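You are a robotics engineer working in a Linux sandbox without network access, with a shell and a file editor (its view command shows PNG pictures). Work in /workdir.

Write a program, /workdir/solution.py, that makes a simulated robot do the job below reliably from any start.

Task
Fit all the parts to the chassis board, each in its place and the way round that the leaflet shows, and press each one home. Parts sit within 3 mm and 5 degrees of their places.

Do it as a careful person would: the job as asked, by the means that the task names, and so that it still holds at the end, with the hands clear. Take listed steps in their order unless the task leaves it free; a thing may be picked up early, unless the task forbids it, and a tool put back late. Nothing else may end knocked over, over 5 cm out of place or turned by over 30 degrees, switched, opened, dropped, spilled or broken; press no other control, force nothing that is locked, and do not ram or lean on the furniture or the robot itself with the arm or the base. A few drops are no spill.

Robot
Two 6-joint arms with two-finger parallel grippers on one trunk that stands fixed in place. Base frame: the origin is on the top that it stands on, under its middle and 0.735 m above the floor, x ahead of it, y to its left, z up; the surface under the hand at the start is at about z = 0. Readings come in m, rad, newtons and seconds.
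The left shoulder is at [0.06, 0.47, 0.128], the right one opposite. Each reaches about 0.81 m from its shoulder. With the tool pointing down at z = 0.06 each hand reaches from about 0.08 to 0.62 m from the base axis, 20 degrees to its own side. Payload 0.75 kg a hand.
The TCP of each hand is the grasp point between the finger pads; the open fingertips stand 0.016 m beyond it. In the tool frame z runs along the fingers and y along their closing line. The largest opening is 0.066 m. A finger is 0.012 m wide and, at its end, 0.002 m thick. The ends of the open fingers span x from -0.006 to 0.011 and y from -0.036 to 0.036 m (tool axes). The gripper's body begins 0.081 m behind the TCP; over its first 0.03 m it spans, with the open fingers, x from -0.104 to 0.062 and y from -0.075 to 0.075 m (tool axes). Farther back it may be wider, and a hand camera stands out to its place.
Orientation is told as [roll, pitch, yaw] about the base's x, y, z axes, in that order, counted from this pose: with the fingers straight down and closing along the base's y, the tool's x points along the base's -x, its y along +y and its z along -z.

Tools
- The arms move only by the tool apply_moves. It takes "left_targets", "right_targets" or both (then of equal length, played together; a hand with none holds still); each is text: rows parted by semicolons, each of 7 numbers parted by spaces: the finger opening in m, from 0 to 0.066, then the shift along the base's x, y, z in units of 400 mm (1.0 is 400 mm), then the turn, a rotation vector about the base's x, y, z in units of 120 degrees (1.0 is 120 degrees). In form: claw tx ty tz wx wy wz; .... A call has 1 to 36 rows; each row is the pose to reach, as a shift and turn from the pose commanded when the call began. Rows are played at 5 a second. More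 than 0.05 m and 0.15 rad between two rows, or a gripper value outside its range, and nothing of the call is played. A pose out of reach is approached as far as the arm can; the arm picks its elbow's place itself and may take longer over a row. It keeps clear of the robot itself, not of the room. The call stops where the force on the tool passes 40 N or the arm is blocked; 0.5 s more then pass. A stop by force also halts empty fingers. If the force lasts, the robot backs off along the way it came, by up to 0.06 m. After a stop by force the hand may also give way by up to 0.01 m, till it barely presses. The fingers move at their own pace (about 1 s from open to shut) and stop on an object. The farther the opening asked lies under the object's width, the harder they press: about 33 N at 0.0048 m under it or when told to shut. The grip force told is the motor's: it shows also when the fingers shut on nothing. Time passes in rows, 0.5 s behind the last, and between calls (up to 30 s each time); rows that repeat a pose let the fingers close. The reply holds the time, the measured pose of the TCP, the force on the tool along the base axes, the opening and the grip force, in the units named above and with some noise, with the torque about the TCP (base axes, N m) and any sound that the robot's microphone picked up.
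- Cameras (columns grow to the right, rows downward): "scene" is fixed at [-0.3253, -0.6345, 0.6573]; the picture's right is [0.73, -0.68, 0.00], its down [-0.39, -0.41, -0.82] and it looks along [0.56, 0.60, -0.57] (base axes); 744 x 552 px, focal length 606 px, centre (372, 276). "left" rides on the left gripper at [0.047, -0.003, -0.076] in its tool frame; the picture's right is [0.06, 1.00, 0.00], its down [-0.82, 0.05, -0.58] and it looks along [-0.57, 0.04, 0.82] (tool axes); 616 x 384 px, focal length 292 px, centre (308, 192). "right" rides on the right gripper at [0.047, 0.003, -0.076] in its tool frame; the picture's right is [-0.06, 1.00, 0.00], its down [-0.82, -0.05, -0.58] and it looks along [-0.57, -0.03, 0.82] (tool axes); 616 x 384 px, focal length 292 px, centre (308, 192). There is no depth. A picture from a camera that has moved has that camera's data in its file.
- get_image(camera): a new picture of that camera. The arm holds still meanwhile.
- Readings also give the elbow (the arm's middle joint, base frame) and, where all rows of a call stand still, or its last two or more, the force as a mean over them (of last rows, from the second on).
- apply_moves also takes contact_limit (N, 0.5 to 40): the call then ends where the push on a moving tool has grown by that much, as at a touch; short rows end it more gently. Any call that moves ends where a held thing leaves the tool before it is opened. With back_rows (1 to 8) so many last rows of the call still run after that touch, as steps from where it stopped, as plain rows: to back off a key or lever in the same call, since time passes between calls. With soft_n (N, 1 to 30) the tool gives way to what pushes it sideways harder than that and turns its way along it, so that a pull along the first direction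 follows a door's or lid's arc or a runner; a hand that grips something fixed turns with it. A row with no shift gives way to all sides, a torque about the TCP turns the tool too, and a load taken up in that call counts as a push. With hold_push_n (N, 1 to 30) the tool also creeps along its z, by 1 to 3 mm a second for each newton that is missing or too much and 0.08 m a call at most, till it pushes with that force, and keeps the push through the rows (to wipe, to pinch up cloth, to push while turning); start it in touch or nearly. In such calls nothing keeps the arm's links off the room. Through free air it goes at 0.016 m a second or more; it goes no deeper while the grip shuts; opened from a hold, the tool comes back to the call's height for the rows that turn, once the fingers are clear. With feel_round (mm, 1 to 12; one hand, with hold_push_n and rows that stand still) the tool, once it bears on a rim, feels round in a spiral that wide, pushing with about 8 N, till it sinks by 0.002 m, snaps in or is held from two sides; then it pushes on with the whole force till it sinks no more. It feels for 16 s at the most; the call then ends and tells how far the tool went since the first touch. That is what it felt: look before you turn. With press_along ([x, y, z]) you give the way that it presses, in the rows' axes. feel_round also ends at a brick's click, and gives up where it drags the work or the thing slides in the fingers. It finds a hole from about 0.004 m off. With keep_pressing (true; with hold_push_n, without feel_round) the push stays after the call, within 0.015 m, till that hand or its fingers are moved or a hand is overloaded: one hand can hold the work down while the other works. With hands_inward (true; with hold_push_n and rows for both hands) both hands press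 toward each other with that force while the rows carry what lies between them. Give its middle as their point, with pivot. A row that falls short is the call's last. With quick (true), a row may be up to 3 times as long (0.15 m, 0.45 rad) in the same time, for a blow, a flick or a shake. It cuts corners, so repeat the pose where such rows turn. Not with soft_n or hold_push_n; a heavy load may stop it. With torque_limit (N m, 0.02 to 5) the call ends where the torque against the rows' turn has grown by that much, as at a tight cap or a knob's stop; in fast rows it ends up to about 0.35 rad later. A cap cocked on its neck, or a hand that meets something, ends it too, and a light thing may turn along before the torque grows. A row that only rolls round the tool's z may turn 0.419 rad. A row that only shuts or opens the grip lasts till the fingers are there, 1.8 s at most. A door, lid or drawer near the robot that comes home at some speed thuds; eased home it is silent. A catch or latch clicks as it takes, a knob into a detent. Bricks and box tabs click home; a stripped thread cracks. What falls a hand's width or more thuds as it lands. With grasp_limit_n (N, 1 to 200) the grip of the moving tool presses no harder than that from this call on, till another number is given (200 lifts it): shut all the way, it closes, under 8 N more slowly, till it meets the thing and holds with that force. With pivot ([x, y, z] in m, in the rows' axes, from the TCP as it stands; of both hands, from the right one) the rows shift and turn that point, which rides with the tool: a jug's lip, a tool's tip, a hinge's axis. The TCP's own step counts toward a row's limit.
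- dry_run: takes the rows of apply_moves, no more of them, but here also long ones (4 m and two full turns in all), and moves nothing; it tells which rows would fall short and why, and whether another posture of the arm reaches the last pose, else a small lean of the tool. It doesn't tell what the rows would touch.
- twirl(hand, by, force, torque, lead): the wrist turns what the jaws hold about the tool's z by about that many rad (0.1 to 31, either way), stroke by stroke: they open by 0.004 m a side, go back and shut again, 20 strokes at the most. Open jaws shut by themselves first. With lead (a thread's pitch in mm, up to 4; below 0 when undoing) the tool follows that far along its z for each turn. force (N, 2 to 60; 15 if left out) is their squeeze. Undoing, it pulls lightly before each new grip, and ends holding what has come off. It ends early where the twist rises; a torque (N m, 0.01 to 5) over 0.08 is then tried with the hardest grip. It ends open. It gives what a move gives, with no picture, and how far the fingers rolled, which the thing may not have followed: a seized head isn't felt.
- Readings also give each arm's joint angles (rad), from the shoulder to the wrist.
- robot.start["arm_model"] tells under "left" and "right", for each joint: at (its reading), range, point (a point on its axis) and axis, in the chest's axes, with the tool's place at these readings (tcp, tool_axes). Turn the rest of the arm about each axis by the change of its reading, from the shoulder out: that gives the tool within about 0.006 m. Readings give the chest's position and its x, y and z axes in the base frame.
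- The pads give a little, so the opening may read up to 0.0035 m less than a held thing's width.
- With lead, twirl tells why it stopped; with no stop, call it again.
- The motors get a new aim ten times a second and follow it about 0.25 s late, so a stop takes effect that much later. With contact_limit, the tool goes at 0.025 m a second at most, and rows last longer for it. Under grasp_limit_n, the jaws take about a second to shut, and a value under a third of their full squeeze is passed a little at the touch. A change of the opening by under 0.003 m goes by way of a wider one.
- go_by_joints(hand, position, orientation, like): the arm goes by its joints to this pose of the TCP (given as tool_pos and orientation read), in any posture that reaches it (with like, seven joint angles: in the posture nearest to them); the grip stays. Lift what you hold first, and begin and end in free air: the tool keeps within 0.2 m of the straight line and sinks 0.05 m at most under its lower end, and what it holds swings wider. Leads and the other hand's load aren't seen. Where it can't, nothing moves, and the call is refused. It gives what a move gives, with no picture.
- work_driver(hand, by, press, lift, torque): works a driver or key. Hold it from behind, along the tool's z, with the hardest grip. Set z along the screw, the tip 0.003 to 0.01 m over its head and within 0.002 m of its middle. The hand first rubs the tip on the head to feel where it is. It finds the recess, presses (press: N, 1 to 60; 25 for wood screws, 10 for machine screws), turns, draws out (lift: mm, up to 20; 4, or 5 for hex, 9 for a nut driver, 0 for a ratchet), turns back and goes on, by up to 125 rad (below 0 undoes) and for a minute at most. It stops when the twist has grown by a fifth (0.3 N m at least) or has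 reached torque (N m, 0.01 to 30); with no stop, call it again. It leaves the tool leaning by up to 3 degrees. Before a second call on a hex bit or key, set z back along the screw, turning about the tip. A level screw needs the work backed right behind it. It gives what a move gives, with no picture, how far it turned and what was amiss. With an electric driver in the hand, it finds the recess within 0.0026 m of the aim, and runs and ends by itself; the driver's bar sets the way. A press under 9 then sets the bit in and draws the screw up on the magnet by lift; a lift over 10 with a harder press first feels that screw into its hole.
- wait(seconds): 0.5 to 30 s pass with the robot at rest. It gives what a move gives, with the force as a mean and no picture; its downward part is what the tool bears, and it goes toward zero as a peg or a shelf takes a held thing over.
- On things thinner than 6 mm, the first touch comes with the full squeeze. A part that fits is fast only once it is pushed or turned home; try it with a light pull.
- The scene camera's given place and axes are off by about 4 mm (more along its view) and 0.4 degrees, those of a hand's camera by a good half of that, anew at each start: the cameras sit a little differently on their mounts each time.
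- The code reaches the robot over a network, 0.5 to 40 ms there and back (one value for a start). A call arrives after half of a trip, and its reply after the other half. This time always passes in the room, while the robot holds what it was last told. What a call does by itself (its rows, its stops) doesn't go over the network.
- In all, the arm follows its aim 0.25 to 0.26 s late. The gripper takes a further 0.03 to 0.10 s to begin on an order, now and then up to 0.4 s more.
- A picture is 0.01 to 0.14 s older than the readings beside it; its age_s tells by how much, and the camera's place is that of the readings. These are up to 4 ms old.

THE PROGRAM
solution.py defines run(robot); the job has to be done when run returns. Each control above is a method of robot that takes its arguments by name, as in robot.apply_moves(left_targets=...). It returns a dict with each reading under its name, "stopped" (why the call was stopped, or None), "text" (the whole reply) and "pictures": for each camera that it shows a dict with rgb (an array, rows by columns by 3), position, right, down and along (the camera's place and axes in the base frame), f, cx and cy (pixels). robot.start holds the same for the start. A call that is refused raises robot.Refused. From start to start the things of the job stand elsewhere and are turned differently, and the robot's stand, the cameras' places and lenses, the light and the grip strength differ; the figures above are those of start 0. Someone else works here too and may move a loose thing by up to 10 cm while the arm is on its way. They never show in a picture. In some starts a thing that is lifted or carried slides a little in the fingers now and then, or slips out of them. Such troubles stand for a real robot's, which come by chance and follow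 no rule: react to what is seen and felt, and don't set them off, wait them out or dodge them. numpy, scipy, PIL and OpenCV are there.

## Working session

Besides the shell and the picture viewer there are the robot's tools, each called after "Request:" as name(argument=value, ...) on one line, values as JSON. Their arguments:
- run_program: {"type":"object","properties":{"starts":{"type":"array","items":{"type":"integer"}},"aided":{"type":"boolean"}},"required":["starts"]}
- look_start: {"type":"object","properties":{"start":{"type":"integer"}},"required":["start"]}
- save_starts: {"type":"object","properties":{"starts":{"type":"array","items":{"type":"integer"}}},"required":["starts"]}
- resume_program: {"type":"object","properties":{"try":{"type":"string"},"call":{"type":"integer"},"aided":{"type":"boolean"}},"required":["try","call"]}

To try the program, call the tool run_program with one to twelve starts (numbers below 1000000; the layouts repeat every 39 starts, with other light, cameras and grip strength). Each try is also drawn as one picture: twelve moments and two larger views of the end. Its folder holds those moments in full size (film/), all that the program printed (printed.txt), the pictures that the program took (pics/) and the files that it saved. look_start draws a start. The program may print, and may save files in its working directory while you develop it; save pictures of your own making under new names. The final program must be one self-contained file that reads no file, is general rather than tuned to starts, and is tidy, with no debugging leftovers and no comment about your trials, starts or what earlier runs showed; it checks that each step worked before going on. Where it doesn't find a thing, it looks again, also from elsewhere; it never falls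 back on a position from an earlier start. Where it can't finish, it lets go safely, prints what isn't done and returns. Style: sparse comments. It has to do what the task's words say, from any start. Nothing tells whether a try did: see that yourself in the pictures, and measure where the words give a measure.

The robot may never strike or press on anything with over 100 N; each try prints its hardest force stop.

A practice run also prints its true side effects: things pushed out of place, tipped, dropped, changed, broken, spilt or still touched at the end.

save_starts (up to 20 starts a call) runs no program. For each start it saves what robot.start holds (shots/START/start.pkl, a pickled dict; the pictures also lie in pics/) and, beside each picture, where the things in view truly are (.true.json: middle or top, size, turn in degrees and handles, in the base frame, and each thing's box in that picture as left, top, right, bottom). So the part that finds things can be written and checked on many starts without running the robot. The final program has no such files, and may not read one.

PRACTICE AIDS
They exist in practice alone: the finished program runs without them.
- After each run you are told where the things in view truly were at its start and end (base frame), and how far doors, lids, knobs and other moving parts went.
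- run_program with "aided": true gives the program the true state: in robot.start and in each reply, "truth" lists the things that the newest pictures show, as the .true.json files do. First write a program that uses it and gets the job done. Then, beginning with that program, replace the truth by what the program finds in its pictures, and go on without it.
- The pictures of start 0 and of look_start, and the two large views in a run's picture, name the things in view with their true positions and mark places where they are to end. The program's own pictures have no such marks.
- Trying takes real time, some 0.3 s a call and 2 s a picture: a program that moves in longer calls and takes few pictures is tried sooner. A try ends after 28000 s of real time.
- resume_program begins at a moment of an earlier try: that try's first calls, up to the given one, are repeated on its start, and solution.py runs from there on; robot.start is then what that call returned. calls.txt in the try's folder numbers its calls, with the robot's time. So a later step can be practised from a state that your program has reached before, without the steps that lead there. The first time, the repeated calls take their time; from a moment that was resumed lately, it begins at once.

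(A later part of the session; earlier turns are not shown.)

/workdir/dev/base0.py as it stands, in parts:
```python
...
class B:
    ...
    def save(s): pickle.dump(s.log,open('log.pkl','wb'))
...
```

```bash
cd /workdir/runs/004_start0; ls . pics film; head -c 2500 printed.txt; cut -c1-200 calls.txt | head -12; python3 -c "
import pickle
L=pickle.load(open('log.pkl','rb'))
for i,(n,k,r) in enumerate(L):
    print(i,n,{a:b for a,b in r.items() if not a.startswith(('left_','right_','chest')) and a not in('text','truth','pictures','arm_model')})
print(L[12][2]['text'])
"
```

```text
.:
calls.txt
film
film.png
log.pkl
pics
printed.txt
solution.py

film:
00_0s.png
01_0s.png
02_6s.png
03_6s.png
04_11s.png
05_11s.png
06_16s.png
07_16s.png
08_17s.png
09_17s.png
10_17s.png
11_17s.png

pics:
000_left.json
000_left.png
000_right.json
000_right.png
000_scene.json
000_scene.png
003_left.json
003_left.png
005_left.json
005_left.png
008_left.json
008_left.png
010_left.json
010_left.png
012_left.json
012_left.png
014_left.json
014_left.png
017_left.json
017_left.png
019_left.json
019_left.png
021_left.json
021_left.png
023_left.json
023_left.png
025_left.json
025_left.png
028_left.json
028_left.png
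030_left.json
030_left.png
032_left.json
032_left.png
033_scene.json
033_scene.png
['Refused', 'start']
right cmd [ 0.3  -0.35  0.25] got [0.3036, -0.3474, 0.2558] [-0.005, 0.01, 0.004] [3.2, 2.2, 2.2] None []
t: 1.8
left_tool_pos: [0.3214, 0.1459, 0.2277]
left_orientation: [0.016, 0.014, -0.005]
left_ft_force: [-0.5, 0.3, -0.4]
left_moment: [-0.03, -0.08, -0.01]
left_width: 0.0659
left_gripper_force: 0.0
left_joint angles: [0.892, 0.211, 0.0, 1.297, 0.002, 1.655, 0.887]
left_elbow: [0.136, 0.3761, 0.4089]
right_tool_pos: [0.3036, -0.3474, 0.2558]
right_orientation: [-0.005, 0.01, 0.004]
right_ft_force: [3.2, 2.2, 2.2]
right_moment: [0.07, -0.02, -0.04]
right_width: 0.0659
right_gripper_force: 0.0
right_joint angles: [0.466, -0.276, 0.0, 1.77, 0.0, 1.658, 0.463]
right_elbow: [0.0379, -0.4809, 0.433]
right joints allow a turn about the tool's z of: [2.618, -3.491]
chest position: [0.0, -0.0001, 0.1281]
chest axes: [[1.0, 0.0, 0.0], [0.0, 1.0, 0.0], [0.0, 0.0, 1.0]]
dict_keys(['stopped', 'text', 't', 'left_tool_pos', 'left_orientation', 'left_ft_force', 'left_moment', 'left_width', 'left_gripper_force', 'left_joint angles', 'left_elbow', 'right_tool_pos', 'right_orientation', 'right_ft_force', 'right_moment', 'right_width', 'right_gripper_force', 'right_joint angles', 'right_elbow', "right joints allow a turn about the tool's z of", 'chest position', 'chest axes', 'truth', 'pictures'])
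left cmd [0.33 0.06 0.25] got [0.3294, 0.0621, 0.2487] [0.012, -0.341, -0.016] [-2.8, 5.5, -2.4] None []
taken
dict_keys(['stopped', 'text', 'taken', 'truth', 'pictures'])
left cmd [0.44 0.11 0.17] got [0.4398, 0.1134, 0.171] [-0.007, -0.52, -0.002] [1.3, -0.3, 2.0] None []
left cmd [0.43  0.11  0.085] got [0.428, 0.1118, 0.087] [-0.009, -0.359, -0.002] [0.5, -1.0, 2.1] None []
left cmd [0.44 0.02 0.17] got [0.4387, 0.0229, 0.1656] [0.002, -0.518, -0.009] [-4.6, 6.1, -2.6] None []
left cmd [0.43  0.02  0.085] got [0.4302, 0.0197, 0.0872] [-0.003, -0.36, -0.007] [0.7, -0.3, 1.3] None []
left cmd [ 0.44 -0.07  0.17] got [0.435, -0.0288, 0.1231] [0.02, -0.438, -0.016] [-0.5, 1.3, -0.2] None []
left cmd [ 0.43  -0.07   0.085] got [0.4233, -0.0321, 0.0507] [-0.003, -0.283, -0.002] [0.3, -0.5, 1.3] None []
left cmd [ 0.44 -0.16  0.17] got [0.4273, -0.0375, 0.0552] [-0.003, -0.295, 0.007] [-0.8, 2.2, 1.6] None []
left cmd [ 0.43  -0.16   0.085] got [0.4245, -0.0367, 0.0177] [-0.036, -0.178, 0.017] [-3.9, 6.8, 29.8] None []
left cmd [ 0.25 -0.02  0.16] got [0.4282, -0.0376, 0.0394] [-0.115, -0.173, 0.01] [-5.1, 6.8, 0.2] stopped in row 3 (left hand): the force on th1 1.8 s apply_moves
2 2.9 s apply_moves
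3 2.9 s get_image
4 4.3 s apply_moves
5 4.3 s get_image
6 5.6 s apply_moves
7 5.6 s get_image
8 7.1 s apply_moves
9 7.1 s get_image
10 8.3 s apply_moves
11 8.3 s get_image
12 9.5 s apply_moves
0 start {'stopped': None, 't': 0.0}
1 apply_moves {'stopped': None, 't': 1.8, "right joints allow a turn about the tool's z of": [2.618, -3.491]}
2 apply_moves {'stopped': None, 't': 2.9, "left joints allow a turn about the tool's z of": [4.014, -1.92]}
3 get_image {'stopped': None, 'taken': ''}
4 apply_moves {'stopped': None, 't': 4.3, "left joints allow a turn about the tool's z of": [4.014, -1.92]}
5 get_image {'stopped': None, 'taken': ''}
6 apply_moves {'stopped': None, 't': 5.6, "left joints allow a turn about the tool's z of": [4.014, -1.92]}
7 get_image {'stopped': None, 'taken': ''}
8 apply_moves {'stopped': None, 't': 7.1, "left joints allow a turn about the tool's z of": [4.014, -1.92]}
9 get_image {'stopped': None, 'taken': ''}
10 apply_moves {'stopped': None, 't': 8.3, "left joints allow a turn about the tool's z of": [4.014, -1.92]}
11 get_image {'stopped': None, 'taken': ''}
12 apply_moves {'stopped': None, 't': 9.5, 'left hand out of reach, approached as far as the arm can': 'row 3 (row 3: the arm is stretched; short by 0.02 m and 0.035 rad)', "left joints allow a turn about the tool's z of": [4.014, -2.094]}
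13 get_image {'stopped': None, 'taken': ''}
14 apply_moves {'stopped': None, 't': 10.6, "left joints allow a turn about the tool's z of": [4.014, -1.92]}
15 get_image {'stopped': None, 'taken': ''}
16 apply_moves {'stopped': None, 't': 11.5, 'left hand out of reach, approached as far as the arm can': 'row 1 (row 1: the arm is stretched; short by 0.02 m and 0.035 rad)', "left joints allow a turn about the tool's z of": [4.014, -1.92]}
17 get_image {'stopped': None, 'taken': ''}
18 apply_moves {'stopped': None, 't': 12.6, 'left hand out of reach, approached as far as the arm can': 'row 3 (row 3: joint 2 at its end (1 is at the shoulder); short by 0.009 m and 0.017 rad)', "left joints allow a turn about the tool's z of": [4.014, -1.92]}
19 get_image {'stopped': None, 'taken': ''}
20 apply_moves {'stopped': 'stopped in row 3 (left hand): the force on the tool passed its limit at 40 N (the readings are from after the stop); the commanded pose is now the measured one', 't': 13.6, "left joints allow a turn about the tool's z of": [4.014, -2.094], 'stops so far': '1, the hardest at 40 N', 'stopped in row 3 (left hand)': 'the force on the tool passed its limit at 40 N (the readings are from after the stop); the commanded pose is now the measured one'}
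21 get_image {'stopped': None, 'taken': ''}
22 apply_moves {'stopped': 'stopped in row 3 (left hand): the force on the tool passed its limit at 47 N (the readings are from after the stop); the commanded pose is now the measured one', 't': 14.8, "left joints allow a turn about the tool's z of": [4.014, -2.094], 'stops so far': '2, the hardest at 47 N', 'stopped in row 3 (left hand)': 'the force on the tool passed its limit at 47 N (the readings are from after the stop); the commanded pose is now the measured one'}
23 get_image {'stopped': None, 'taken': ''}
24 apply_moves {'stopped': None, 't': 15.8, "left joints allow a turn about the tool's z of": [3.84, -2.094], 'stops so far': '2, the hardest at 47 N'}
25 get_image {'stopped': None, 'taken': ''}
26 apply_moves {'stopped': None, 't': 16.6, 'left hand out of reach, approached as far as the arm can': 'row 1 (row 1: joint 2 at its end (1 is at the shoulder); short by 0.011 m and 0.0 rad)', "left joints allow a turn about the tool's z of": [3.84, -2.094], 'stops so far': '2, the hardest at 47 N'}
27 get_image {'stopped': None, 'taken': ''}
28 apply_moves {'stopped': None, 't': 17.3, 'left hand out of reach, approached as far as the arm can': 'row 1 (row 1: joint 2 at its end (1 is at the shoulder); short by 0.039 m and 0.0 rad)', "left joints allow a turn about the tool's z of": [3.84, -2.094], 'stops so far': '2, the hardest at 47 N'}
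29 get_image {'stopped': None, 'taken': ''}
30 get_image {'stopped': None, 'taken': ''}
t: 9.5
left_tool_pos: [0.435, -0.0288, 0.1231]
left_orientation: [0.02, -0.438, -0.016]
left_ft_force: [-0.5, 1.3, -0.2]
left_moment: [0.02, 0.07, 0.02]
left_width: 0.0659
left_gripper_force: 0.0
left_joint angles: [1.045, 1.047, 0.0, 0.262, -0.384, 1.613, 0.974]
left_elbow: [0.205, 0.2191, 0.2259]
left hand out of reach, approached as far as the arm can: row 3 (row 3: the arm is stretched; short by 0.02 m and 0.035 rad)
right_tool_pos: [0.3025, -0.3482, 0.2552]
right_orientation: [-0.007, 0.012, 0.005]
right_ft_force: [1.4, 1.8, 0.7]
right_moment: [0.03, -0.03, -0.11]
right_width: 0.0659
right_gripper_force: 0.0
right_joint angles: [0.466, -0.278, 0.0, 1.775, 0.0, 1.66, 0.461]
right_elbow: [0.0379, -0.4809, 0.433]
left joints allow a turn about the tool's z of: [4.014, -2.094]
chest position: [0.0, -0.0001, 0.1281]
chest axes: [[1.0, 0.0, 0.0], [0.0, 1.0, 0.0], [0.0, 0.0, 1.0]]
```

```bash
cd /workdir; cat > mont.py <<'E'
import sys
from PIL import Image
def mont(files,out,cols=2,scale=1,rot=False):
    ims=[Image.open(f).convert('RGB') if isinstance(f,str) else Image.fromarray(f) for f in files]
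    if rot: ims=[i.rotate(180) for i in ims]
    ims=[i.resize((int(i.width*scale),int(i.height*scale)),Image.LANCZOS) for i in ims]
    w=max(i.width for i in ims);h=max(i.height for i in ims)
    M=Image.new('RGB',(w*cols,h*((len(ims)+cols-1)//cols)))
    for k,i in enumerate(ims): M.paste(i,(w*(k%cols),h*(k//cols)))
    M.save(out)
if __name__=='__main__':
    mont(sys.argv[4:],'/workdir/tmp/m.png',int(sys.argv[1]),float(sys.argv[2]),sys.argv[3]=='r')
E
cd runs/004_start0/pics; python3 /workdir/mont.py 2 1.5 r 003_left.png 005_left.png 008_left.png 010_left.png 012_left.png 014_left.png
```

```text
(no output)
```

View /workdir/tmp/m.png

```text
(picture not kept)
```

```bash
cd /workdir
cat > dev/kin.py <<'E'
import numpy as np, pickle, time, cv2, sys, os
from scipy.spatial.transform import Rotation as Rot
HANDS=('left','right')
SIDE={'left':-1.,'right':1.}
DOWN=np.diag([-1.,1,-1])
LINK_TOOL=np.array([[0,0,1.],[0,1,0],[-1,0,0]])
UP_X,UP_Z,FORE,HANDLEN=0.05955,0.3,0.3,0.1998
QLO=np.array([-3.054,-1.815,0.035-np.pi/2,-3.054,-1.83,-3.054]); QHI=np.array([3.054,1.2217,3.1067-np.pi/2,3.054,2.199,3.054])
def rx(a): c,s=np.cos(a),np.sin(a); return np.array([[1,0,0],[0,c,-s],[0,s,c]])
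def ry(a): c,s=np.cos(a),np.sin(a); return np.array([[c,0,s],[0,1,0],[-s,0,c]])
def rz(a): c,s=np.cos(a),np.sin(a); return np.array([[c,-s,0],[s,c,0],[0,0,1]])
def pose(R=None,p=(0,0,0)):
    T=np.eye(4); T[:3,3]=p
    if R is not None: T[:3,:3]=R
    return T
def inv(T): return pose(T[:3,:3].T,-T[:3,:3].T@T[:3,3])
def rpy2R(o): return rz(o[2])@ry(o[1])@rx(o[0])@DOWN
def shoulder(h): return np.array([0.06,-0.47*SIDE[h],0.128])
def fk(h,q):
    R=rz(q[0])@ry(q[1]); p=shoulder(h)+R@[UP_X,0,UP_Z]
    R=R@ry(q[2]); p=p+R[:,0]*FORE
    R=R@rx(q[3])@ry(q[4])@rx(q[5])
    return pose(R@LINK_TOOL,p+R[:,0]*HANDLEN)
def ik(h,T,m=0.06):
    w=T[:3,3]-HANDLEN*T[:3,2]-shoulder(h)
    a=np.arctan2(w[1],w[0]); r=np.hypot(w[0],w[1]); d=np.linalg.norm(w); U=np.hypot(UP_X,UP_Z)
    if d>0.594 or d<0.1: return None
    e=np.arctan2(w[2],r); up=e+np.arccos((U*U+d*d-FORE**2)/(2*U*d)); fo=e-np.arccos((FORE**2+d*d-U*U)/(2*FORE*d))
    b=np.arctan2(UP_Z,UP_X)-up
    M=(rz(a)@ry(-fo)).T@T[:3,:3]@LINK_TOOL.T
    q=np.array([a,b,-fo-b,np.arctan2(M[1,0],-M[2,0]),np.arccos(np.clip(M[0,0],-1,1)),np.arctan2(M[0,1],M[0,2])])
    return q if (q>QLO+m).all() and (q<QHI-m).all() and q[4]>0.25 else None
def qof(rep,h):
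    j=rep[h+'_joint angles']; s=SIDE[h]
    return np.array([s*j[0],j[1],j[3]-np.pi/2,s*j[4],j[5],s*j[6]])
def Tof(rep,h): return pose(rpy2R(rep[h+'_orientation']),rep[h+'_tool_pos'])
def camT(p): 
    R=np.array([p['right'],p['down'],p['along']]).T; u,_,v=np.linalg.svd(R)
    return pose(u@v,p['position'])
class B:
    def __init__(s,robot):
        s.r=robot; s.last=robot.start; s.log=[]
        s.c={h:Tof(s.last,h) for h in HANDS}
        s.w={h:0.066 for h in HANDS}
        s.X={h:inv(Tof(s.last,h))@camT(s.last['pictures'][h]) for h in HANDS}
        s.log.append(('start',{},s.last,dict(s.c),None))
    def call(s,name,tag=None,**kw):
        rep=getattr(s.r,name)(**kw)
        s.log.append((name,kw,rep,dict(s.c),tag))
        if 'left_tool_pos' in rep: s.last=rep
        return rep
    def save(s): pickle.dump(s.log,open('log.pkl','wb'))
    def rows(s,h,Ts,**kw):
        rep=None
        while Ts:
            c=s.c[h]; rows=[]
            for T in Ts[:36]:
                rv=Rot.from_matrix(T[:3,:3]@c[:3,:3].T).as_rotvec()
                if np.linalg.norm(rv)>1.5: break
                rows.append([s.w[h],*((T[:3,3]-c[:3,3])/0.4),*(rv/np.radians(120))]); s.c[h]=T
            Ts=Ts[len(rows):]
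            rep=s.call('apply_moves',**{h+'_targets':';'.join(' '.join('%.6f'%v for v in r) for r in rows)},**kw)
            odd={k:v for k,v in rep.items() if not k.startswith(('left_','right_','chest','left joints','right joints','stops so','stopped in')) and k not in('text','truth','pictures','t') and v}
            if odd: print(len(s.log)-1,odd)
            if rep['stopped'] or any('out of reach' in k for k in rep): s.c[h]=Tof(rep,h); break
        return rep
    def joint(s,h,T,w=None,hold=0,**kw):
        q1=ik(h,T); q0=ik(h,s.c[h],-1)
        if q0 is None: q0=qof(s.last,h)
        if q1 is None: return None
        if w is not None: s.w[h]=w
        n=1
        while True:
            Ts=[s.c[h]]+[fk(h,q0+(q1-q0)*k/n) for k in range(1,n+1)]
            if all(np.linalg.norm(a[:3,3]-b[:3,3])<0.045 and Rot.from_matrix(a[:3,:3]@b[:3,:3].T).magnitude()<0.125 for a,b in zip(Ts,Ts[1:])): break
            n+=1
        return s.rows(h,Ts[1:]+[Ts[-1]]*hold,**kw)
    def line(s,h,T,w=None,step=0.04,hold=0,**kw):
        if w is not None: s.w[h]=w
        c=s.c[h]; d=T[:3,3]-c[:3,3]; rv=Rot.from_matrix(T[:3,:3]@c[:3,:3].T).as_rotvec()
        n=int(max(1,np.ceil(np.linalg.norm(d)/step),np.ceil(np.linalg.norm(rv)/0.125)))
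        return s.rows(h,[pose(Rot.from_rotvec(rv*k/n).as_matrix()@c[:3,:3],c[:3,3]+d*k/n) for k in list(range(1,n+1))+[n]*hold],**kw)
    def pic(s,c,tag=None): return s.call('get_image',tag=tag,camera=c)
    def lookpose(s,h,p,R,dist,off=0.25):
        X=s.X[h]; d=R@X[:3,:3]@[0,-np.sin(off),np.cos(off)]
        return pose(R,np.array(p)-dist*d-R@X[:3,3])
E
python3 - <<'E'
import sys; sys.path.insert(0,'dev')
from kin import *
np.set_printoptions(precision=4,suppress=True,linewidth=150)
L=pickle.load(open('runs/004_start0/log.pkl','rb'))
for n,k,r in L[:16]:
    if 'left_tool_pos' in r:
        for h in HANDS[:1]:
            D=inv(Tof(r,h))@fk(h,qof(r,h)); print(D[:3,3]*1000,Rot.from_matrix(D[:3,:3]).as_rotvec())
for s in range(0,40,4):
    r=pickle.load(open(f'shots/{s}/start.pkl','rb'))
    print(s,r['chest position'],r['chest axes'][0],r['arm_model']['left']['point'][1],[ (r['pictures'][c]['f'],r['pictures'][c]['rgb'].shape[:2]) for c in r['pictures']])
    for h in HANDS:
        X=inv(Tof(r,h))@camT(r['pictures'][h]); print('   ',X[:3,3],X[:3,2],X[:3,0])
E
cat dev/kin.py > solution.py; cat >> solution.py <<'E'
def run(robot):
    b=B(robot); d=np.radians; t0=time.time(); print('t0',t0,os.cpu_count())
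    rng=np.random.default_rng(1)
    try:
        tr=robot.start['truth']; tr=tr['things'] if isinstance(tr,dict) else tr
        c=np.array([t for t in tr if t['name']=='chassis board'][0]['centre']); c[2]=0.031
        for h,o in (('left','right'),('right','left')):
            b.joint(o,pose(DOWN,[0.28,-0.45*SIDE[o],0.25]))
            b.joint(h,pose(DOWN,[0.28,-0.1*SIDE[h],0.2]))
            n=0
            while n<26:
                R=rpy2R([rng.uniform(-.45,.45),rng.uniform(-.3,.55),rng.uniform(-1.3,1.3)+0.5*SIDE[h]])
                T=b.lookpose(h,c+[rng.uniform(-.05,.05),rng.uniform(-.09,.09),0],R,rng.uniform(0.16,0.27),0.33)
                if T[2,3]<0.115 or T[0,3]>c[0]+0.05 or T[0,3]<0.2 or ik(h,T) is None: continue
                b.joint(h,T,hold=2); b.pic(h); n+=1
                if n%4==0:
                    for k in range(2):
                        q=ik(h,T)+rng.choice([-1,1],6)*0.035
                        if b.joint(h,fk(h,q),hold=2): b.pic(h)
        print('real',time.time()-t0)
    finally: b.save()
E
```

```text
[ 0.294  -0.0322 -0.2433] [-0.0006 -0.0005 -0.0001]
[ 0.4037 -0.0828 -0.243 ] [0.0007 0.0011 0.    ]
[ 0.5424 -0.4408  0.4482] [-0.0003  0.001   0.0012]
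[0.0831 0.0121 0.3511] [-0.0001 -0.0004  0.0006]
[-0.0934  0.2449  0.1851] [-0.0009  0.0006  0.0007]
[0.3155 0.2871 0.6735] [-0.0015  0.0003  0.0018]
[-0.0186  0.2035  0.7342] [-0.0008  0.0028 -0.0001]
[-0.39    0.8629  0.122 ] [-0.0025  0.0008  0.0008]
[ 0.1016 -0.2489 -0.5684] [-0.0007  0.0013 -0.0001]
0 [0.0, -0.0001, 0.1281] [1.0, -0.0002, 0.0] [0.06, 0.47, 0.0] [(606.2, (552, 744)), (291.5, (384, 616)), (291.5, (384, 616))]
    [ 0.0468 -0.003  -0.0752] [-0.5738  0.0355  0.8182] [ 0.0602  0.9982 -0.0011]
    [ 0.0462  0.002  -0.0767] [-0.5732 -0.0346  0.8187] [-0.0591  0.9983  0.0008]
4 [0.0, -0.0001, 0.1279] [1.0, -0.0002, 0.0] [0.06, 0.47, 0.0] [(758.3, (552, 744)), (291.5, (384, 616)), (291.5, (384, 616))]
    [ 0.0468 -0.0028 -0.0756] [-0.5739  0.0344  0.8182] [0.0605 0.9982 0.0004]
    [ 0.0476  0.0027 -0.0765] [-0.5746 -0.0354  0.8177] [-0.0597  0.9982  0.0013]
8 [0.0001, -0.0001, 0.128] [1.0, -0.0002, 0.0] [0.06, 0.47, 0.0] [(758.3, (552, 744)), (291.5, (384, 616)), (291.5, (384, 616))]
    [ 0.0469 -0.003  -0.0755] [-0.5746  0.0339  0.8178] [0.0606 0.9982 0.0013]
    [ 0.0479  0.0025 -0.0765] [-0.5749 -0.0366  0.8174] [-0.0603  0.9982  0.0023]
12 [-0.0001, -0.0001, 0.128] [1.0, -0.0002, 0.0] [0.06, 0.47, 0.0] [(758.3, (552, 744)), (291.5, (384, 616)), (291.5, (384, 616))]
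    [ 0.0472 -0.0028 -0.0754] [-0.5739  0.0334  0.8183] [0.0595 0.9982 0.0009]
    [ 0.0461  0.0034 -0.0764] [-0.5733 -0.0358  0.8186] [-0.061   0.9981  0.0009]
16 [0.0002, -0.0001, 0.1281] [1.0, 0.0, 0.0] [0.06, 0.47, 0.0] [(758.3, (552, 744)), (291.5, (384, 616)), (291.5, (384, 616))]
    [ 0.0473 -0.0031 -0.0758] [-0.5751  0.0344  0.8173] [ 0.0597  0.9982 -0.    ]
    [ 0.0463  0.0036 -0.0762] [-0.5751 -0.0353  0.8173] [-0.0605  0.9982  0.0006]
20 [0.0001, -0.0, 0.1282] [1.0, -0.0002, 0.0] [0.06, 0.47, 0.0] [(571.1, (552, 744)), (291.5, (384, 616)), (291.5, (384, 616))]
    [ 0.0467 -0.0031 -0.0753] [-0.5736  0.035   0.8184] [ 0.0589  0.9983 -0.0014]
    [ 0.0472  0.004  -0.0763] [-0.5723 -0.0355  0.8192] [-0.0616  0.9981  0.0002]
24 [-0.0, -0.0001, 0.1279] [1.0, -0.0002, 0.0] [0.06, 0.47, 0.0] [(758.3, (552, 744)), (291.5, (384, 616)), (291.5, (384, 616))]
    [ 0.0472 -0.0026 -0.0756] [-0.5746  0.0333  0.8178] [0.0584 0.9983 0.0004]
    [ 0.0464  0.0039 -0.0763] [-0.5748 -0.035   0.8176] [-0.0613  0.9981 -0.0005]
28 [0.0, 0.0, 0.128] [1.0, -0.0002, 0.0] [0.06, 0.47, 0.0] [(594.8, (552, 744)), (291.5, (384, 616)), (291.5, (384, 616))]
    [ 0.047  -0.0027 -0.0757] [-0.5728  0.0338  0.819 ] [0.0607 0.9982 0.0013]
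    [ 0.046   0.002  -0.0767] [-0.5729 -0.0345  0.8189] [-0.0585  0.9983  0.0012]
32 [-0.0001, 0.0001, 0.1281] [1.0, -0.0002, 0.0] [0.06, 0.47, 0.0] [(557.8, (552, 744)), (291.5, (384, 616)), (291.5, (384, 616))]
    [ 0.047  -0.0029 -0.0757] [-0.5739  0.035   0.8182] [ 0.0602  0.9982 -0.0004]
    [ 0.046   0.0033 -0.0765] [-0.5732 -0.0342  0.8187] [-0.0603  0.9982 -0.0005]
36 [0.0, -0.0001, 0.1281] [1.0, -0.0002, 0.0] [0.06, 0.47, 0.0] [(574.2, (552, 744)), (291.5, (384, 616)), (291.5, (384, 616))]
    [ 0.047  -0.0025 -0.0757] [-0.5739  0.0346  0.8182] [ 0.0582  0.9983 -0.0014]
    [ 0.0465  0.0021 -0.0762] [-0.5745 -0.0329  0.8179] [-0.0593  0.9982 -0.0015]
```

Request:
run_program(starts=[0,2,3], aided=true)

```text
start 0: the program ran to its end; ended at 177 s after 163 calls; force stops 0; side effects: none; picture: runs/005_start0/film.png
truly, at the start (base frame, m): chassis board middle [0.302, -0.021, 0.027], turned -91.0 degrees; green module card middle [0.412, 0.258, 0.043], turned -91.0 degrees; red module card middle [0.325, -0.231, 0.043], turned -91.0 degrees; blue module card middle [0.249, 0.33, 0.043], turned -91.0 degrees; yellow module card middle [0.407, -0.232, 0.043], turned -91.0 degrees; flyback transformer middle [0.41, 0.421, 0.018], turned 111.0 degrees; silver heat sink middle [0.413, -0.429, 0.017], turned 39.0 degrees; yellow transformer middle [0.331, -0.45, 0.018], turned -67.0 degrees; gold heat sink middle [0.452, 0.14, 0.022], turned 156.0 degrees; tuner can middle [0.508, 0.329, 0.008], turned 158.0 degrees; large blue capacitor middle [0.111, -0.31, 0.013], turned 76.0 degrees; small brown capacitor middle [0.202, 0.404, 0.01], turned -44.0 degrees; delay line middle [0.185, 0.319, 0.016], turned -86.0 degrees; mains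 choke middle [0.26, -0.457, 0.008], turned 134.0 degrees; fuse carrier middle [0.259, 0.379, 0.022], turned 159.0 degrees; blue relay middle [0.485, -0.308, 0.008], turned -67.0 degrees
truly, at the end (base frame, m): chassis board middle [0.302, -0.021, 0.027], turned -91.0 degrees; green module card middle [0.412, 0.258, 0.043], turned -91.0 degrees; red module card middle [0.325, -0.231, 0.043], turned -91.0 degrees; blue module card middle [0.249, 0.33, 0.043], turned -91.0 degrees; yellow module card middle [0.407, -0.232, 0.043], turned -91.0 degrees; flyback transformer middle [0.41, 0.421, 0.018], turned 111.0 degrees; silver heat sink middle [0.413, -0.429, 0.017], turned 39.0 degrees; yellow transformer middle [0.331, -0.45, 0.018], turned -67.0 degrees; gold heat sink middle [0.452, 0.14, 0.022], turned 156.0 degrees; tuner can middle [0.508, 0.329, 0.008], turned 158.0 degrees; large blue capacitor middle [0.111, -0.31, 0.013], turned 76.0 degrees; small brown capacitor middle [0.202, 0.404, 0.01], turned -44.0 degrees; delay line middle [0.185, 0.319, 0.016], turned -86.0 degrees; long chip middle [0.2, -0.451, 0.007], turned 74.0 degrees; mains choke middle [0.26, -0.457, 0.008], turned 134.0 degrees; fuse carrier middle [0.259, 0.379, 0.022], turned 159.0 degrees
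t0 1798036019.0285091 2
real 225.46457934379578

start 2: the program ran to its end; ended at 187 s after 166 calls; force stops 0; side effects: none; picture: runs/005_start2/film.png
truly, at the start (base frame, m): chassis board middle [0.305, 0.03, 0.027], turned -90.0 degrees; green module card middle [0.412, 0.31, 0.043], turned -90.0 degrees; red module card middle [0.33, -0.18, 0.043], turned -90.0 degrees; blue module card middle [0.248, 0.38, 0.043], turned -90.0 degrees; yellow module card middle [0.412, -0.18, 0.043], turned -90.0 degrees; flyback transformer middle [0.177, 0.21, 0.028], turned 164.0 degrees; silver heat sink middle [0.189, -0.31, 0.021], turned -140.0 degrees; yellow transformer middle [0.382, -0.397, 0.019], turned -106.0 degrees; gold heat sink middle [0.464, 0.356, 0.022], turned -137.0 degrees; tuner can middle [0.408, 0.24, 0.04], turned -90.0 degrees; large blue capacitor middle [0.505, -0.236, 0.012], turned 78.0 degrees; small brown capacitor middle [0.18, 0.479, 0.01], turned -173.0 degrees; delay line middle [0.19, 0.323, 0.016], turned 7.0 degrees; long chip middle [0.316, -0.408, 0.007], turned -37.0 degrees; mains choke middle [0.479, -0.042, 0.014], turned -89.0 degrees; fuse carrier middle [0.471, 0.448, 0.011], turned -113.0 degrees
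truly, at the end (base frame, m): chassis board middle [0.305, 0.03, 0.027], turned -90.0 degrees; green module card middle [0.412, 0.31, 0.043], turned -90.0 degrees; red module card middle [0.33, -0.18, 0.043], turned -90.0 degrees; blue module card middle [0.248, 0.38, 0.043], turned -90.0 degrees; yellow module card middle [0.412, -0.18, 0.043], turned -90.0 degrees; flyback transformer middle [0.177, 0.21, 0.028], turned 164.0 degrees; silver heat sink middle [0.189, -0.31, 0.021], turned -140.0 degrees; yellow transformer middle [0.382, -0.397, 0.019], turned -106.0 degrees; gold heat sink middle [0.464, 0.356, 0.022], turned -137.0 degrees; tuner can middle [0.408, 0.24, 0.04], turned -90.0 degrees; large blue capacitor middle [0.505, -0.236, 0.012], turned 78.0 degrees; small brown capacitor middle [0.18, 0.479, 0.01], turned -173.0 degrees; long chip middle [0.316, -0.408, 0.007], turned -37.0 degrees; mains choke middle [0.479, -0.042, 0.014], turned -89.0 degrees; fuse carrier middle [0.471, 0.448, 0.011], turned -113.0 degrees; blue relay middle [0.457, -0.384, 0.011], turned 118.0 degrees
t0 1798036018.9735956 2
real 226.38136768341064

start 3: the program ran to its end; ended at 168 s after 160 calls; force stops 0; side effects: none; picture: runs/005_start3/film.png
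truly, at the start (base frame, m): chassis board middle [0.305, -0.07, 0.027], turned -90.0 degrees; green module card middle [0.412, 0.21, 0.043], turned -90.0 degrees; red module card middle [0.33, -0.28, 0.043], turned -90.0 degrees; blue module card middle [0.248, 0.28, 0.043], turned -90.0 degrees; yellow module card middle [0.412, -0.28, 0.043], turned -90.0 degrees; flyback transformer middle [0.426, 0.367, 0.018], turned 156.0 degrees; silver heat sink middle [0.503, -0.355, 0.009], turned -83.0 degrees; yellow transformer middle [0.506, -0.417, 0.019], turned -45.0 degrees; gold heat sink middle [0.192, 0.144, 0.022], turned -130.0 degrees; tuner can middle [0.514, 0.187, 0.008], turned -60.0 degrees; large blue capacitor middle [0.406, -0.494, 0.012], turned 6.0 degrees; delay line middle [0.488, 0.326, 0.009], turned -67.0 degrees; long chip middle [0.303, -0.515, 0.007], turned 111.0 degrees; mains choke middle [0.324, -0.518, 0.014], turned -28.0 degrees; fuse carrier middle [0.192, 0.303, 0.022], turned -159.0 degrees; blue relay middle [0.182, -0.263, 0.021], turned -180.0 degrees
truly, at the end (base frame, m): chassis board middle [0.305, -0.07, 0.027], turned -90.0 degrees; green module card middle [0.412, 0.21, 0.043], turned -90.0 degrees; red module card middle [0.33, -0.28, 0.043], turned -90.0 degrees; yellow module card middle [0.412, -0.28, 0.043], turned -90.0 degrees; flyback transformer middle [0.426, 0.367, 0.018], turned 156.0 degrees; silver heat sink middle [0.503, -0.355, 0.009], turned -83.0 degrees; yellow transformer middle [0.506, -0.417, 0.019], turned -45.0 degrees; gold heat sink middle [0.192, 0.144, 0.022], turned -130.0 degrees; tuner can middle [0.514, 0.187, 0.008], turned -60.0 degrees; large blue capacitor middle [0.406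, -0.494, 0.012], turned 6.0 degrees; delay line middle [0.488, 0.326, 0.009], turned -67.0 degrees; long chip middle [0.303, -0.515, 0.007], turned 111.0 degrees; mains choke middle [0.324, -0.518, 0.014], turned -28.0 degrees; blue relay middle [0.182, -0.263, 0.021], turned -180.0 degrees; white thermistor middle [0.191, -0.45, 0.018], turned -79.0 degrees; grey work board middle [0.32, -0.07, 0.006], turned -90.0 degrees
t0 1798036020.584557 2
real 218.0411479473114
```

```bash
cd /workdir; for g in osmesa egl; do MUJOCO_GL=$g timeout 60 python3 -c "
import mujoco,time
m=mujoco.MjModel.from_xml_string('<mujoco><worldbody><light pos=\"0 0 1\"/><geom size=\".1\"/></worldbody></mujoco>');d=mujoco.MjData(m);mujoco.mj_forward(m,d)
r=mujoco.Renderer(m,384,616);r.update_scene(d);t=time.time();print(r.render().mean(),time.time()-t,mujoco.__version__)" 2>&1 | tail -1; done; df -h /workdir
```

```text
AttributeError: 'NoneType' object has no attribute 'glGetError'
AttributeError: 'NoneType' object has no attribute 'eglQueryString'
Filesystem      Size  Used Avail Use% Mounted on
/dev/vda        252G  1.9G   80G   3% /
```

```bash
cd /workdir
cd runs/005_start0/pics; ls *left.png | head -40 | tr '\n' ' '; python3 /workdir/mont.py 3 1 r $(ls *left.png | sed -n '2,4p;8,10p')
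```

```text
000_left.png 005_left.png 007_left.png 009_left.png 012_left.png 014_left.png 016_left.png 019_left.png 021_left.png 023_left.png 026_left.png 028_left.png 030_left.png 032_left.png 035_left.png 038_left.png 041_left.png 043_left.png 045_left.png 048_left.png 050_left.png 052_left.png 055_left.png 057_left.png 059_left.png 061_left.png 064_left.png 066_left.png 068_left.png 071_left.png 073_left.png 075_left.png 078_left.png 080_left.png 083_left.png 085_left.png 087_left.png 089_left.png 092_left.png 
```

View /workdir/tmp/m.png

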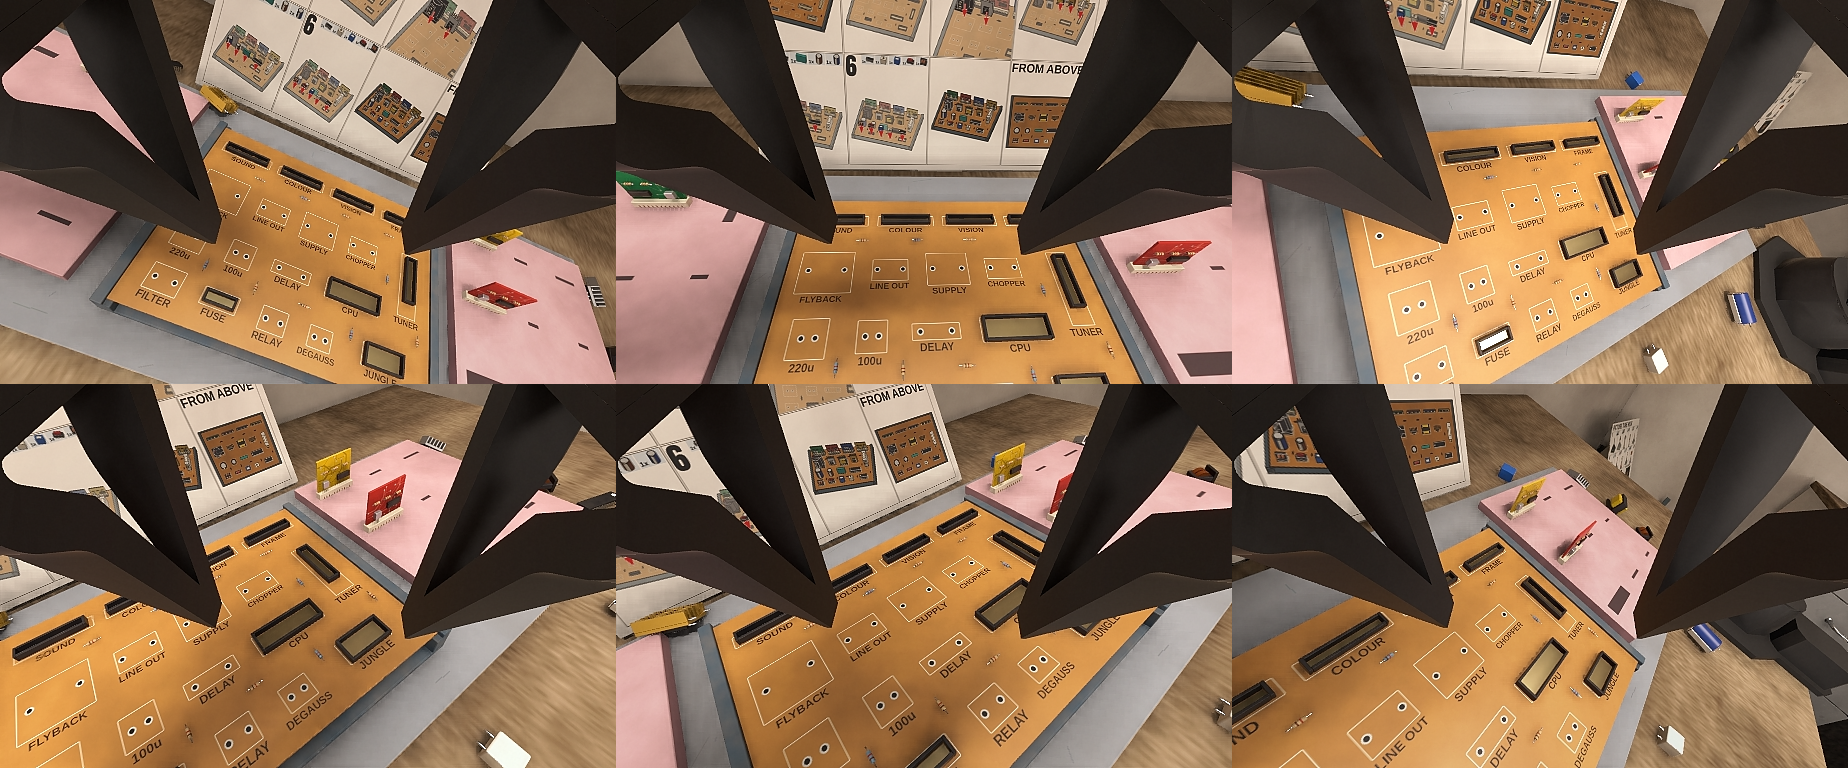

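```bash
cd /workdir; cat > dev/holes.py <<'E'
from kin import *
from scipy import ndimage as ndi
np.set_printoptions(precision=4,suppress=True,linewidth=170)
K=np.array([[291.5,0,307.5],[0,291.5,191.5],[0,0,1]])
def things(rep):
    t=rep.get('truth',[]); t=t['things'] if isinstance(t,dict) else t
    return {a['name']:a for a in t}
def planeH(C,P,res,x0,y1,K=K):
    M=inv(C)@P
    return K@M[:3,[0,1,3]]@np.array([[res,0,x0],[0,-res,y1],[0,0,1]])
def rect(img,C,P,res=0.0005,x0=-.17,y1=.13,size=(680,520),K=K):
    return cv2.warpPerspective(img,planeH(C,P,res,x0,y1,K),size,flags=cv2.INTER_CUBIC|cv2.WARP_INVERSE_MAP)
def holes(img,C,P):
    r=rect(img,C,P).astype(np.float32)+4
    g=np.hypot(*np.mgrid[-9:10,-9:10])*0.5
    def ring(a,b): k=(np.clip((b-g)*2+.5,0,1)*np.clip((g-a)*2+.5,0,1)).astype(np.float32); return cv2.filter2D(r,-1,k/k.sum())
    c,m,o=ring(-1,1.3),ring(1.8,2.7),ring(3.3,4.3)
    s1=1-c[...,0]/m[...,0]; s2=(m[...,2]-o[...,2])/o[...,0]
    s=np.clip(s1,0,1)*np.clip(s2,0,1)*(o[...,0]>1.5*o[...,2])*(o[...,0]>50)
    s1=cv2.GaussianBlur(s1,(0,0),1.0)
    pk=np.argwhere((s1==ndi.maximum_filter(s1,9))&(s>0.035)&(s1>0.2)); out=[]
    for y,x in pk:
        if not(0<y<519 and 0<x<679): continue
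        dx=(s1[y,x-1]-s1[y,x+1])/(2*(s1[y,x-1]+s1[y,x+1]-2*s1[y,x])-1e-9);dy=(s1[y-1,x]-s1[y+1,x])/(2*(s1[y-1,x]+s1[y+1,x]-2*s1[y,x])-1e-9)
        out.append([x+dx,y+dy,1])
    out=np.array(out).reshape(-1,3); px=out@planeH(C,P,.0005,-.17,.13).T
    return np.c_[out[:,0]*.0005-.17,.13-out[:,1]*.0005],px[:,:2]/px[:,2:]
def frames(run):
    L=pickle.load(open(run+'/log.pkl','rb')); out=[]; last=None
    for i,(n,k,r,c,tag) in enumerate(L):
        if 'left_tool_pos' in r: last=r
        for h,p in r.get('pictures',{}).items():
            out.append(dict(i=i,h=h,img=p['rgb'],C=camT(p),rep=last,cmd=c.get(h),tag=tag,truth=things(r),f=p['f']))
    return out
if __name__=='__main__':
    F=[f for f in frames('../runs/005_start0') if f['h']!='scene']
    b=F[0]['truth']['chassis board']; P=pose(rz(np.radians(b['yaw'])),[*b['centre'][:2],0.031])
    ims=[]
    for f in (F[2],F[3],F[4],F[42]):
        im=rect(f['img'],f['C'],P); xy,px=holes(f['img'],f['C'],P)
        for x,y in xy: cv2.circle(im,(int((x+.17)/.0005),int((.13-y)/.0005)),9,(0,0,255),1)
        ims.append(im); 
        if len(ims)in(1,2): print((xy*1000).round(0).astype(int).tolist())
    sys.path.insert(0,'..'); from mont import mont; mont(ims,'../tmp/m.png')
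E
cd dev; python3 holes.py
```

```text
[[-49, 94], [-43, 93], [-134, 72], [122, 69], [-124, 57], [-93, 55], [-64, 52], [-41, 50], [-15, 48], [11, 45], [36, 43], [58, 41], [-104, 32], [-109, -2], [-72, -5], [-62, -5], [-31, -6], [-7, -8], [-118, -22], [-124, -45], [-108, -46], [-30, -51], [-17, -52], [12, -54], [22, -54], [55, -62], [22, -81]]
[[-110, 105], [-92, 99], [-106, 97], [24, 89], [17, 87], [-127, 56], [-95, 53], [-65, 51], [-43, 49], [-16, 47], [10, 45], [36, 43], [57, 41], [-114, 26], [-122, -3], [-111, -4], [-73, -6], [-63, -7], [-32, -7], [-8, -8], [-120, -25], [-148, -26]]
```

View /workdir/tmp/m.png

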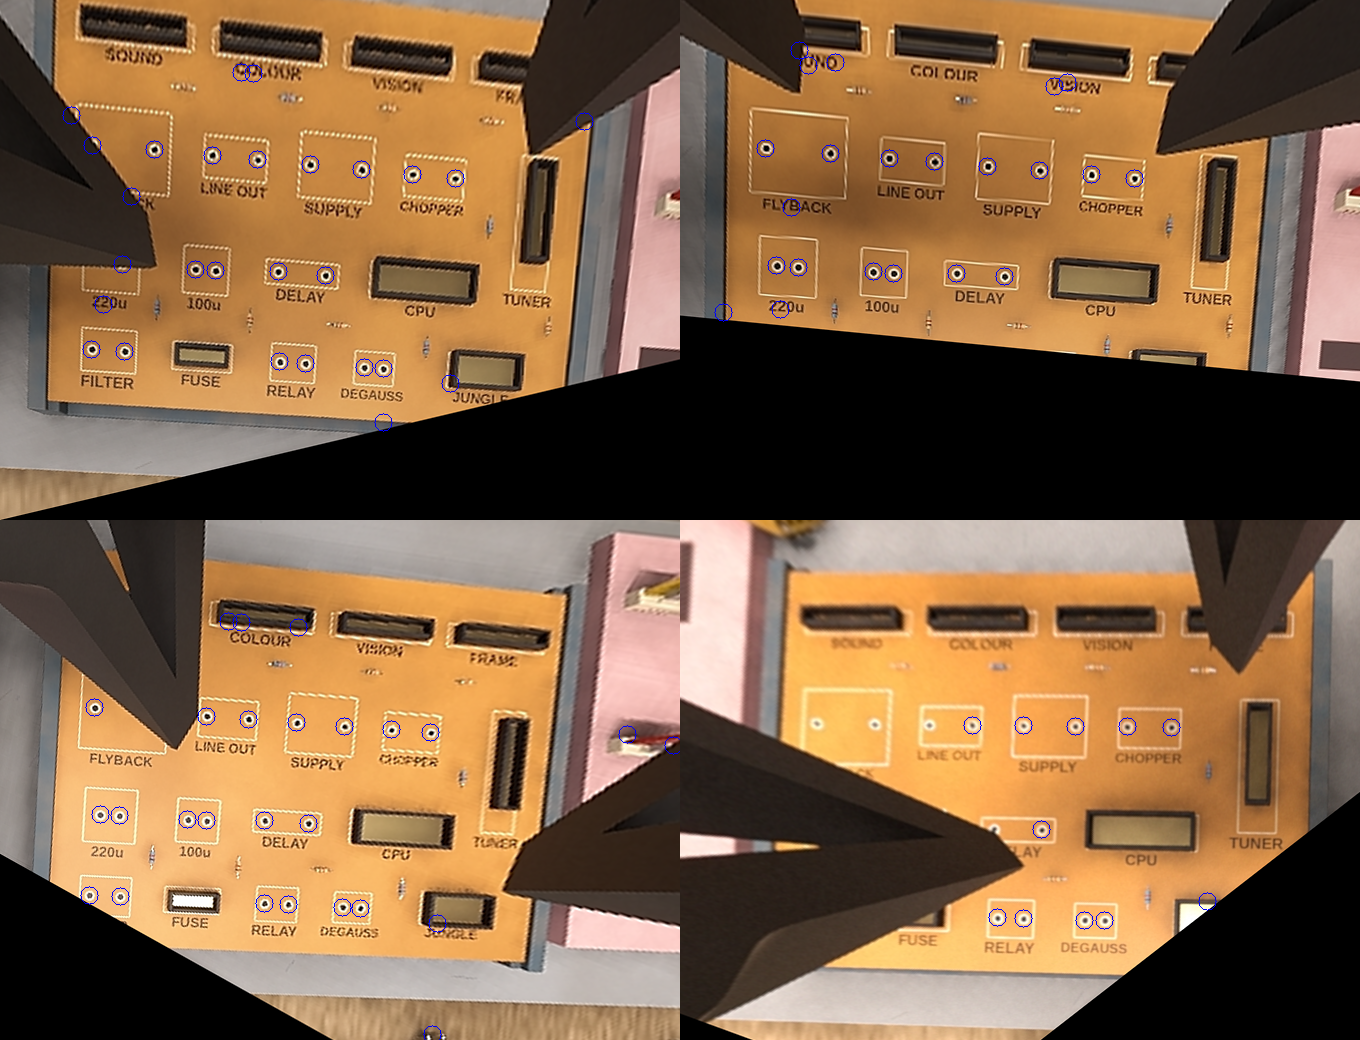

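```bash
cd /workdir/dev; cat > ba1.py <<'E'
from holes import *
from scipy.optimize import least_squares
H0=np.array([[-116.5,23],[-87.5,23],[-60,23],[-39,23],[-13.5,23],[12.5,23],[38.5,23],[60.5,23],[-117,-29],[-106,-29],[-69,-29],[-59,-29],[-28,-29],[-4,-29],[-120,-74],[-104,-74],[-26.5,-74],[-13.5,-74],[17.5,-74],[27.5,-74]])/1000
def exp6(v): return pose(Rot.from_rotvec(v[3:]).as_matrix(),v[:3])
def log6(T): return np.r_[T[:3,3],Rot.from_matrix(T[:3,:3]).as_rotvec()]
def match(xy):
    a=xy@[1,1j]; b=H0@[1,1j]; best=(0,None)
    for i in range(len(a)):
      for j in range(i):
        if abs(a[i]-a[j])<0.05: continue
        s=(b[:,None]-b[None])/(a[i]-a[j])
        for k,l in np.argwhere((abs(s-1)<0.17)&(abs(b-a[i])<0.05)[:,None]):
            D=abs(((a-a[i])*s[k,l]+b[k])[:,None]-b); sc=np.clip(1-(D.min(0)/.004)**2,0,1).sum()
            if sc>best[0]: best=(sc,D)
    if best[0]<5: return None
    D=best[1]; ids=np.where(D.min(0)<.0035)[0]; m=D.argmin(0)[ids]
    return ids,m
def proj(C,X,K=K):
    Y=(X-C[:3,3])@C[:3,:3]@K.T; return Y[:,:2]/Y[:,2:]
if __name__=='__main__':
  ALL=[]
  for s in (0,2,3):
    F=[f for f in frames(f'../runs/005_start{s}') if f['h']!='scene']
    b=F[0]['truth']['chassis board']; P=pose(rz(np.radians(b['yaw'])),[*b['centre'][:2],0.031])
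    for f in F:
        C=f['C']
        for it in range(2):
            xy,px=holes(f['img'],C,P); m=match(xy)
            if m is None: break
            X=np.c_[H0[m[0]],0*m[0]]; u=px[m[1]]; C0=inv(P)@C
            r=least_squares(lambda v:np.r_[(proj(C0@exp6(v),X)-u).ravel(),v*[20,20,20,5,5,5]],np.zeros(6),loss='soft_l1'); C=P@C0@exp6(r.x)
        if m is None or len(m[0])<8 or np.ptp(X[:,1])<.02: continue
        f.update(s=s,P=P,ids=m[0],u=u,Cb=inv(P)@C); ALL.append(f)
  print(len(ALL))
  from scipy.sparse import lil_matrix
  def res(x):
    Hh=H0+x[:40].reshape(20,2)/1000; Kk=K+np.array([[x[40],0,x[41]],[0,x[40],x[42]],[0,0,0]]); out=[]
    for i,f in enumerate(ALL):
        p=proj(f['Cb']@exp6(x[44+6*i:50+6*i]/300),np.c_[Hh[f['ids']],0*f['ids']],Kk)
        d=(p-Kk[:2,2]); p=p+d*(d**2).sum(1,keepdims=True)/291.5**2*x[43]/100
        out.append((p-f['u']).ravel())
    return np.r_[np.concatenate(out),x[:40]*.1]
  x=np.zeros(44+6*len(ALL)); S=lil_matrix((len(res(x)),len(x))); S[:,:44]=1; k=0
  for i,f in enumerate(ALL): S[k:k+2*len(f['ids']),44+6*i:50+6*i]=1; k+=2*len(f['ids'])
  r=least_squares(res,x,jac_sparsity=S,loss='soft_l1',f_scale=0.3,x_scale='jac',max_nfev=60); x=r.x
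  print('rms',np.median(abs(r.fun))*1.48,'df,dcx,dcy,k1%',x[40:44]); Hh=H0*1000+x[:40].reshape(20,2); print(Hh.round(2).tolist())
  for i,f in enumerate(ALL): f['Cb']=f['Cb']@exp6(x[44+6*i:50+6*i]/300)
  pickle.dump((ALL,Hh),open('../tmp/ba1.pkl','wb'))
E
time python3 ba1.py
```

```text
216
rms 0.042715883975773465 df,dcx,dcy,k1% [-0.0223  0.0509 -0.013  -0.0015]
[[-120.62, 24.3], [-90.47, 23.92], [-62.32, 23.55], [-40.19, 23.27], [-14.05, 22.93], [12.1, 22.59], [38.24, 22.25], [60.34, 21.95], [-115.32, -30.07], [-105.26, -30.21], [-69.04, -30.67], [-59.01, -30.8], [-27.8, -29.2], [-3.68, -29.51], [-118.89, -72.26], [-102.8, -72.47], [-24.86, -73.49], [-11.79, -73.66], [18.88, -74.05], [28.92, -74.18]]
real	2m11.860s
user	2m8.677s
sys	0m5.285s
```

```bash
cd /workdir/dev; cat > ba2.py <<'E'
from ba1 import *
ALL,Hh=pickle.load(open('../tmp/ba1.pkl','rb'))
z=Hh@[1,1j]; sp=np.array([30,22,26,22,10,10,24,16,13,10]); k=abs(z[1::2]-z[::2]).sum()/sp.sum()
z=z/k*np.exp(-1j*np.angle(z[7]-z[0])); c=(z[1::2]+z[::2])/2; print(k,(c-c[2]).round(2),c[2])
E
python3 ba2.py
```

```text
1.005244015487926 [-104.03 -0.01j  -50.02 -0.j      0.   +0.j     50.01 -0.01j -108.05-54.03j  -62.02-54.03j  -14.01-52.03j -108.06-96.04j  -16.02-96.04j   25.99-96.04j] (-1.2647772258586052+22.624128551982043j)
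```

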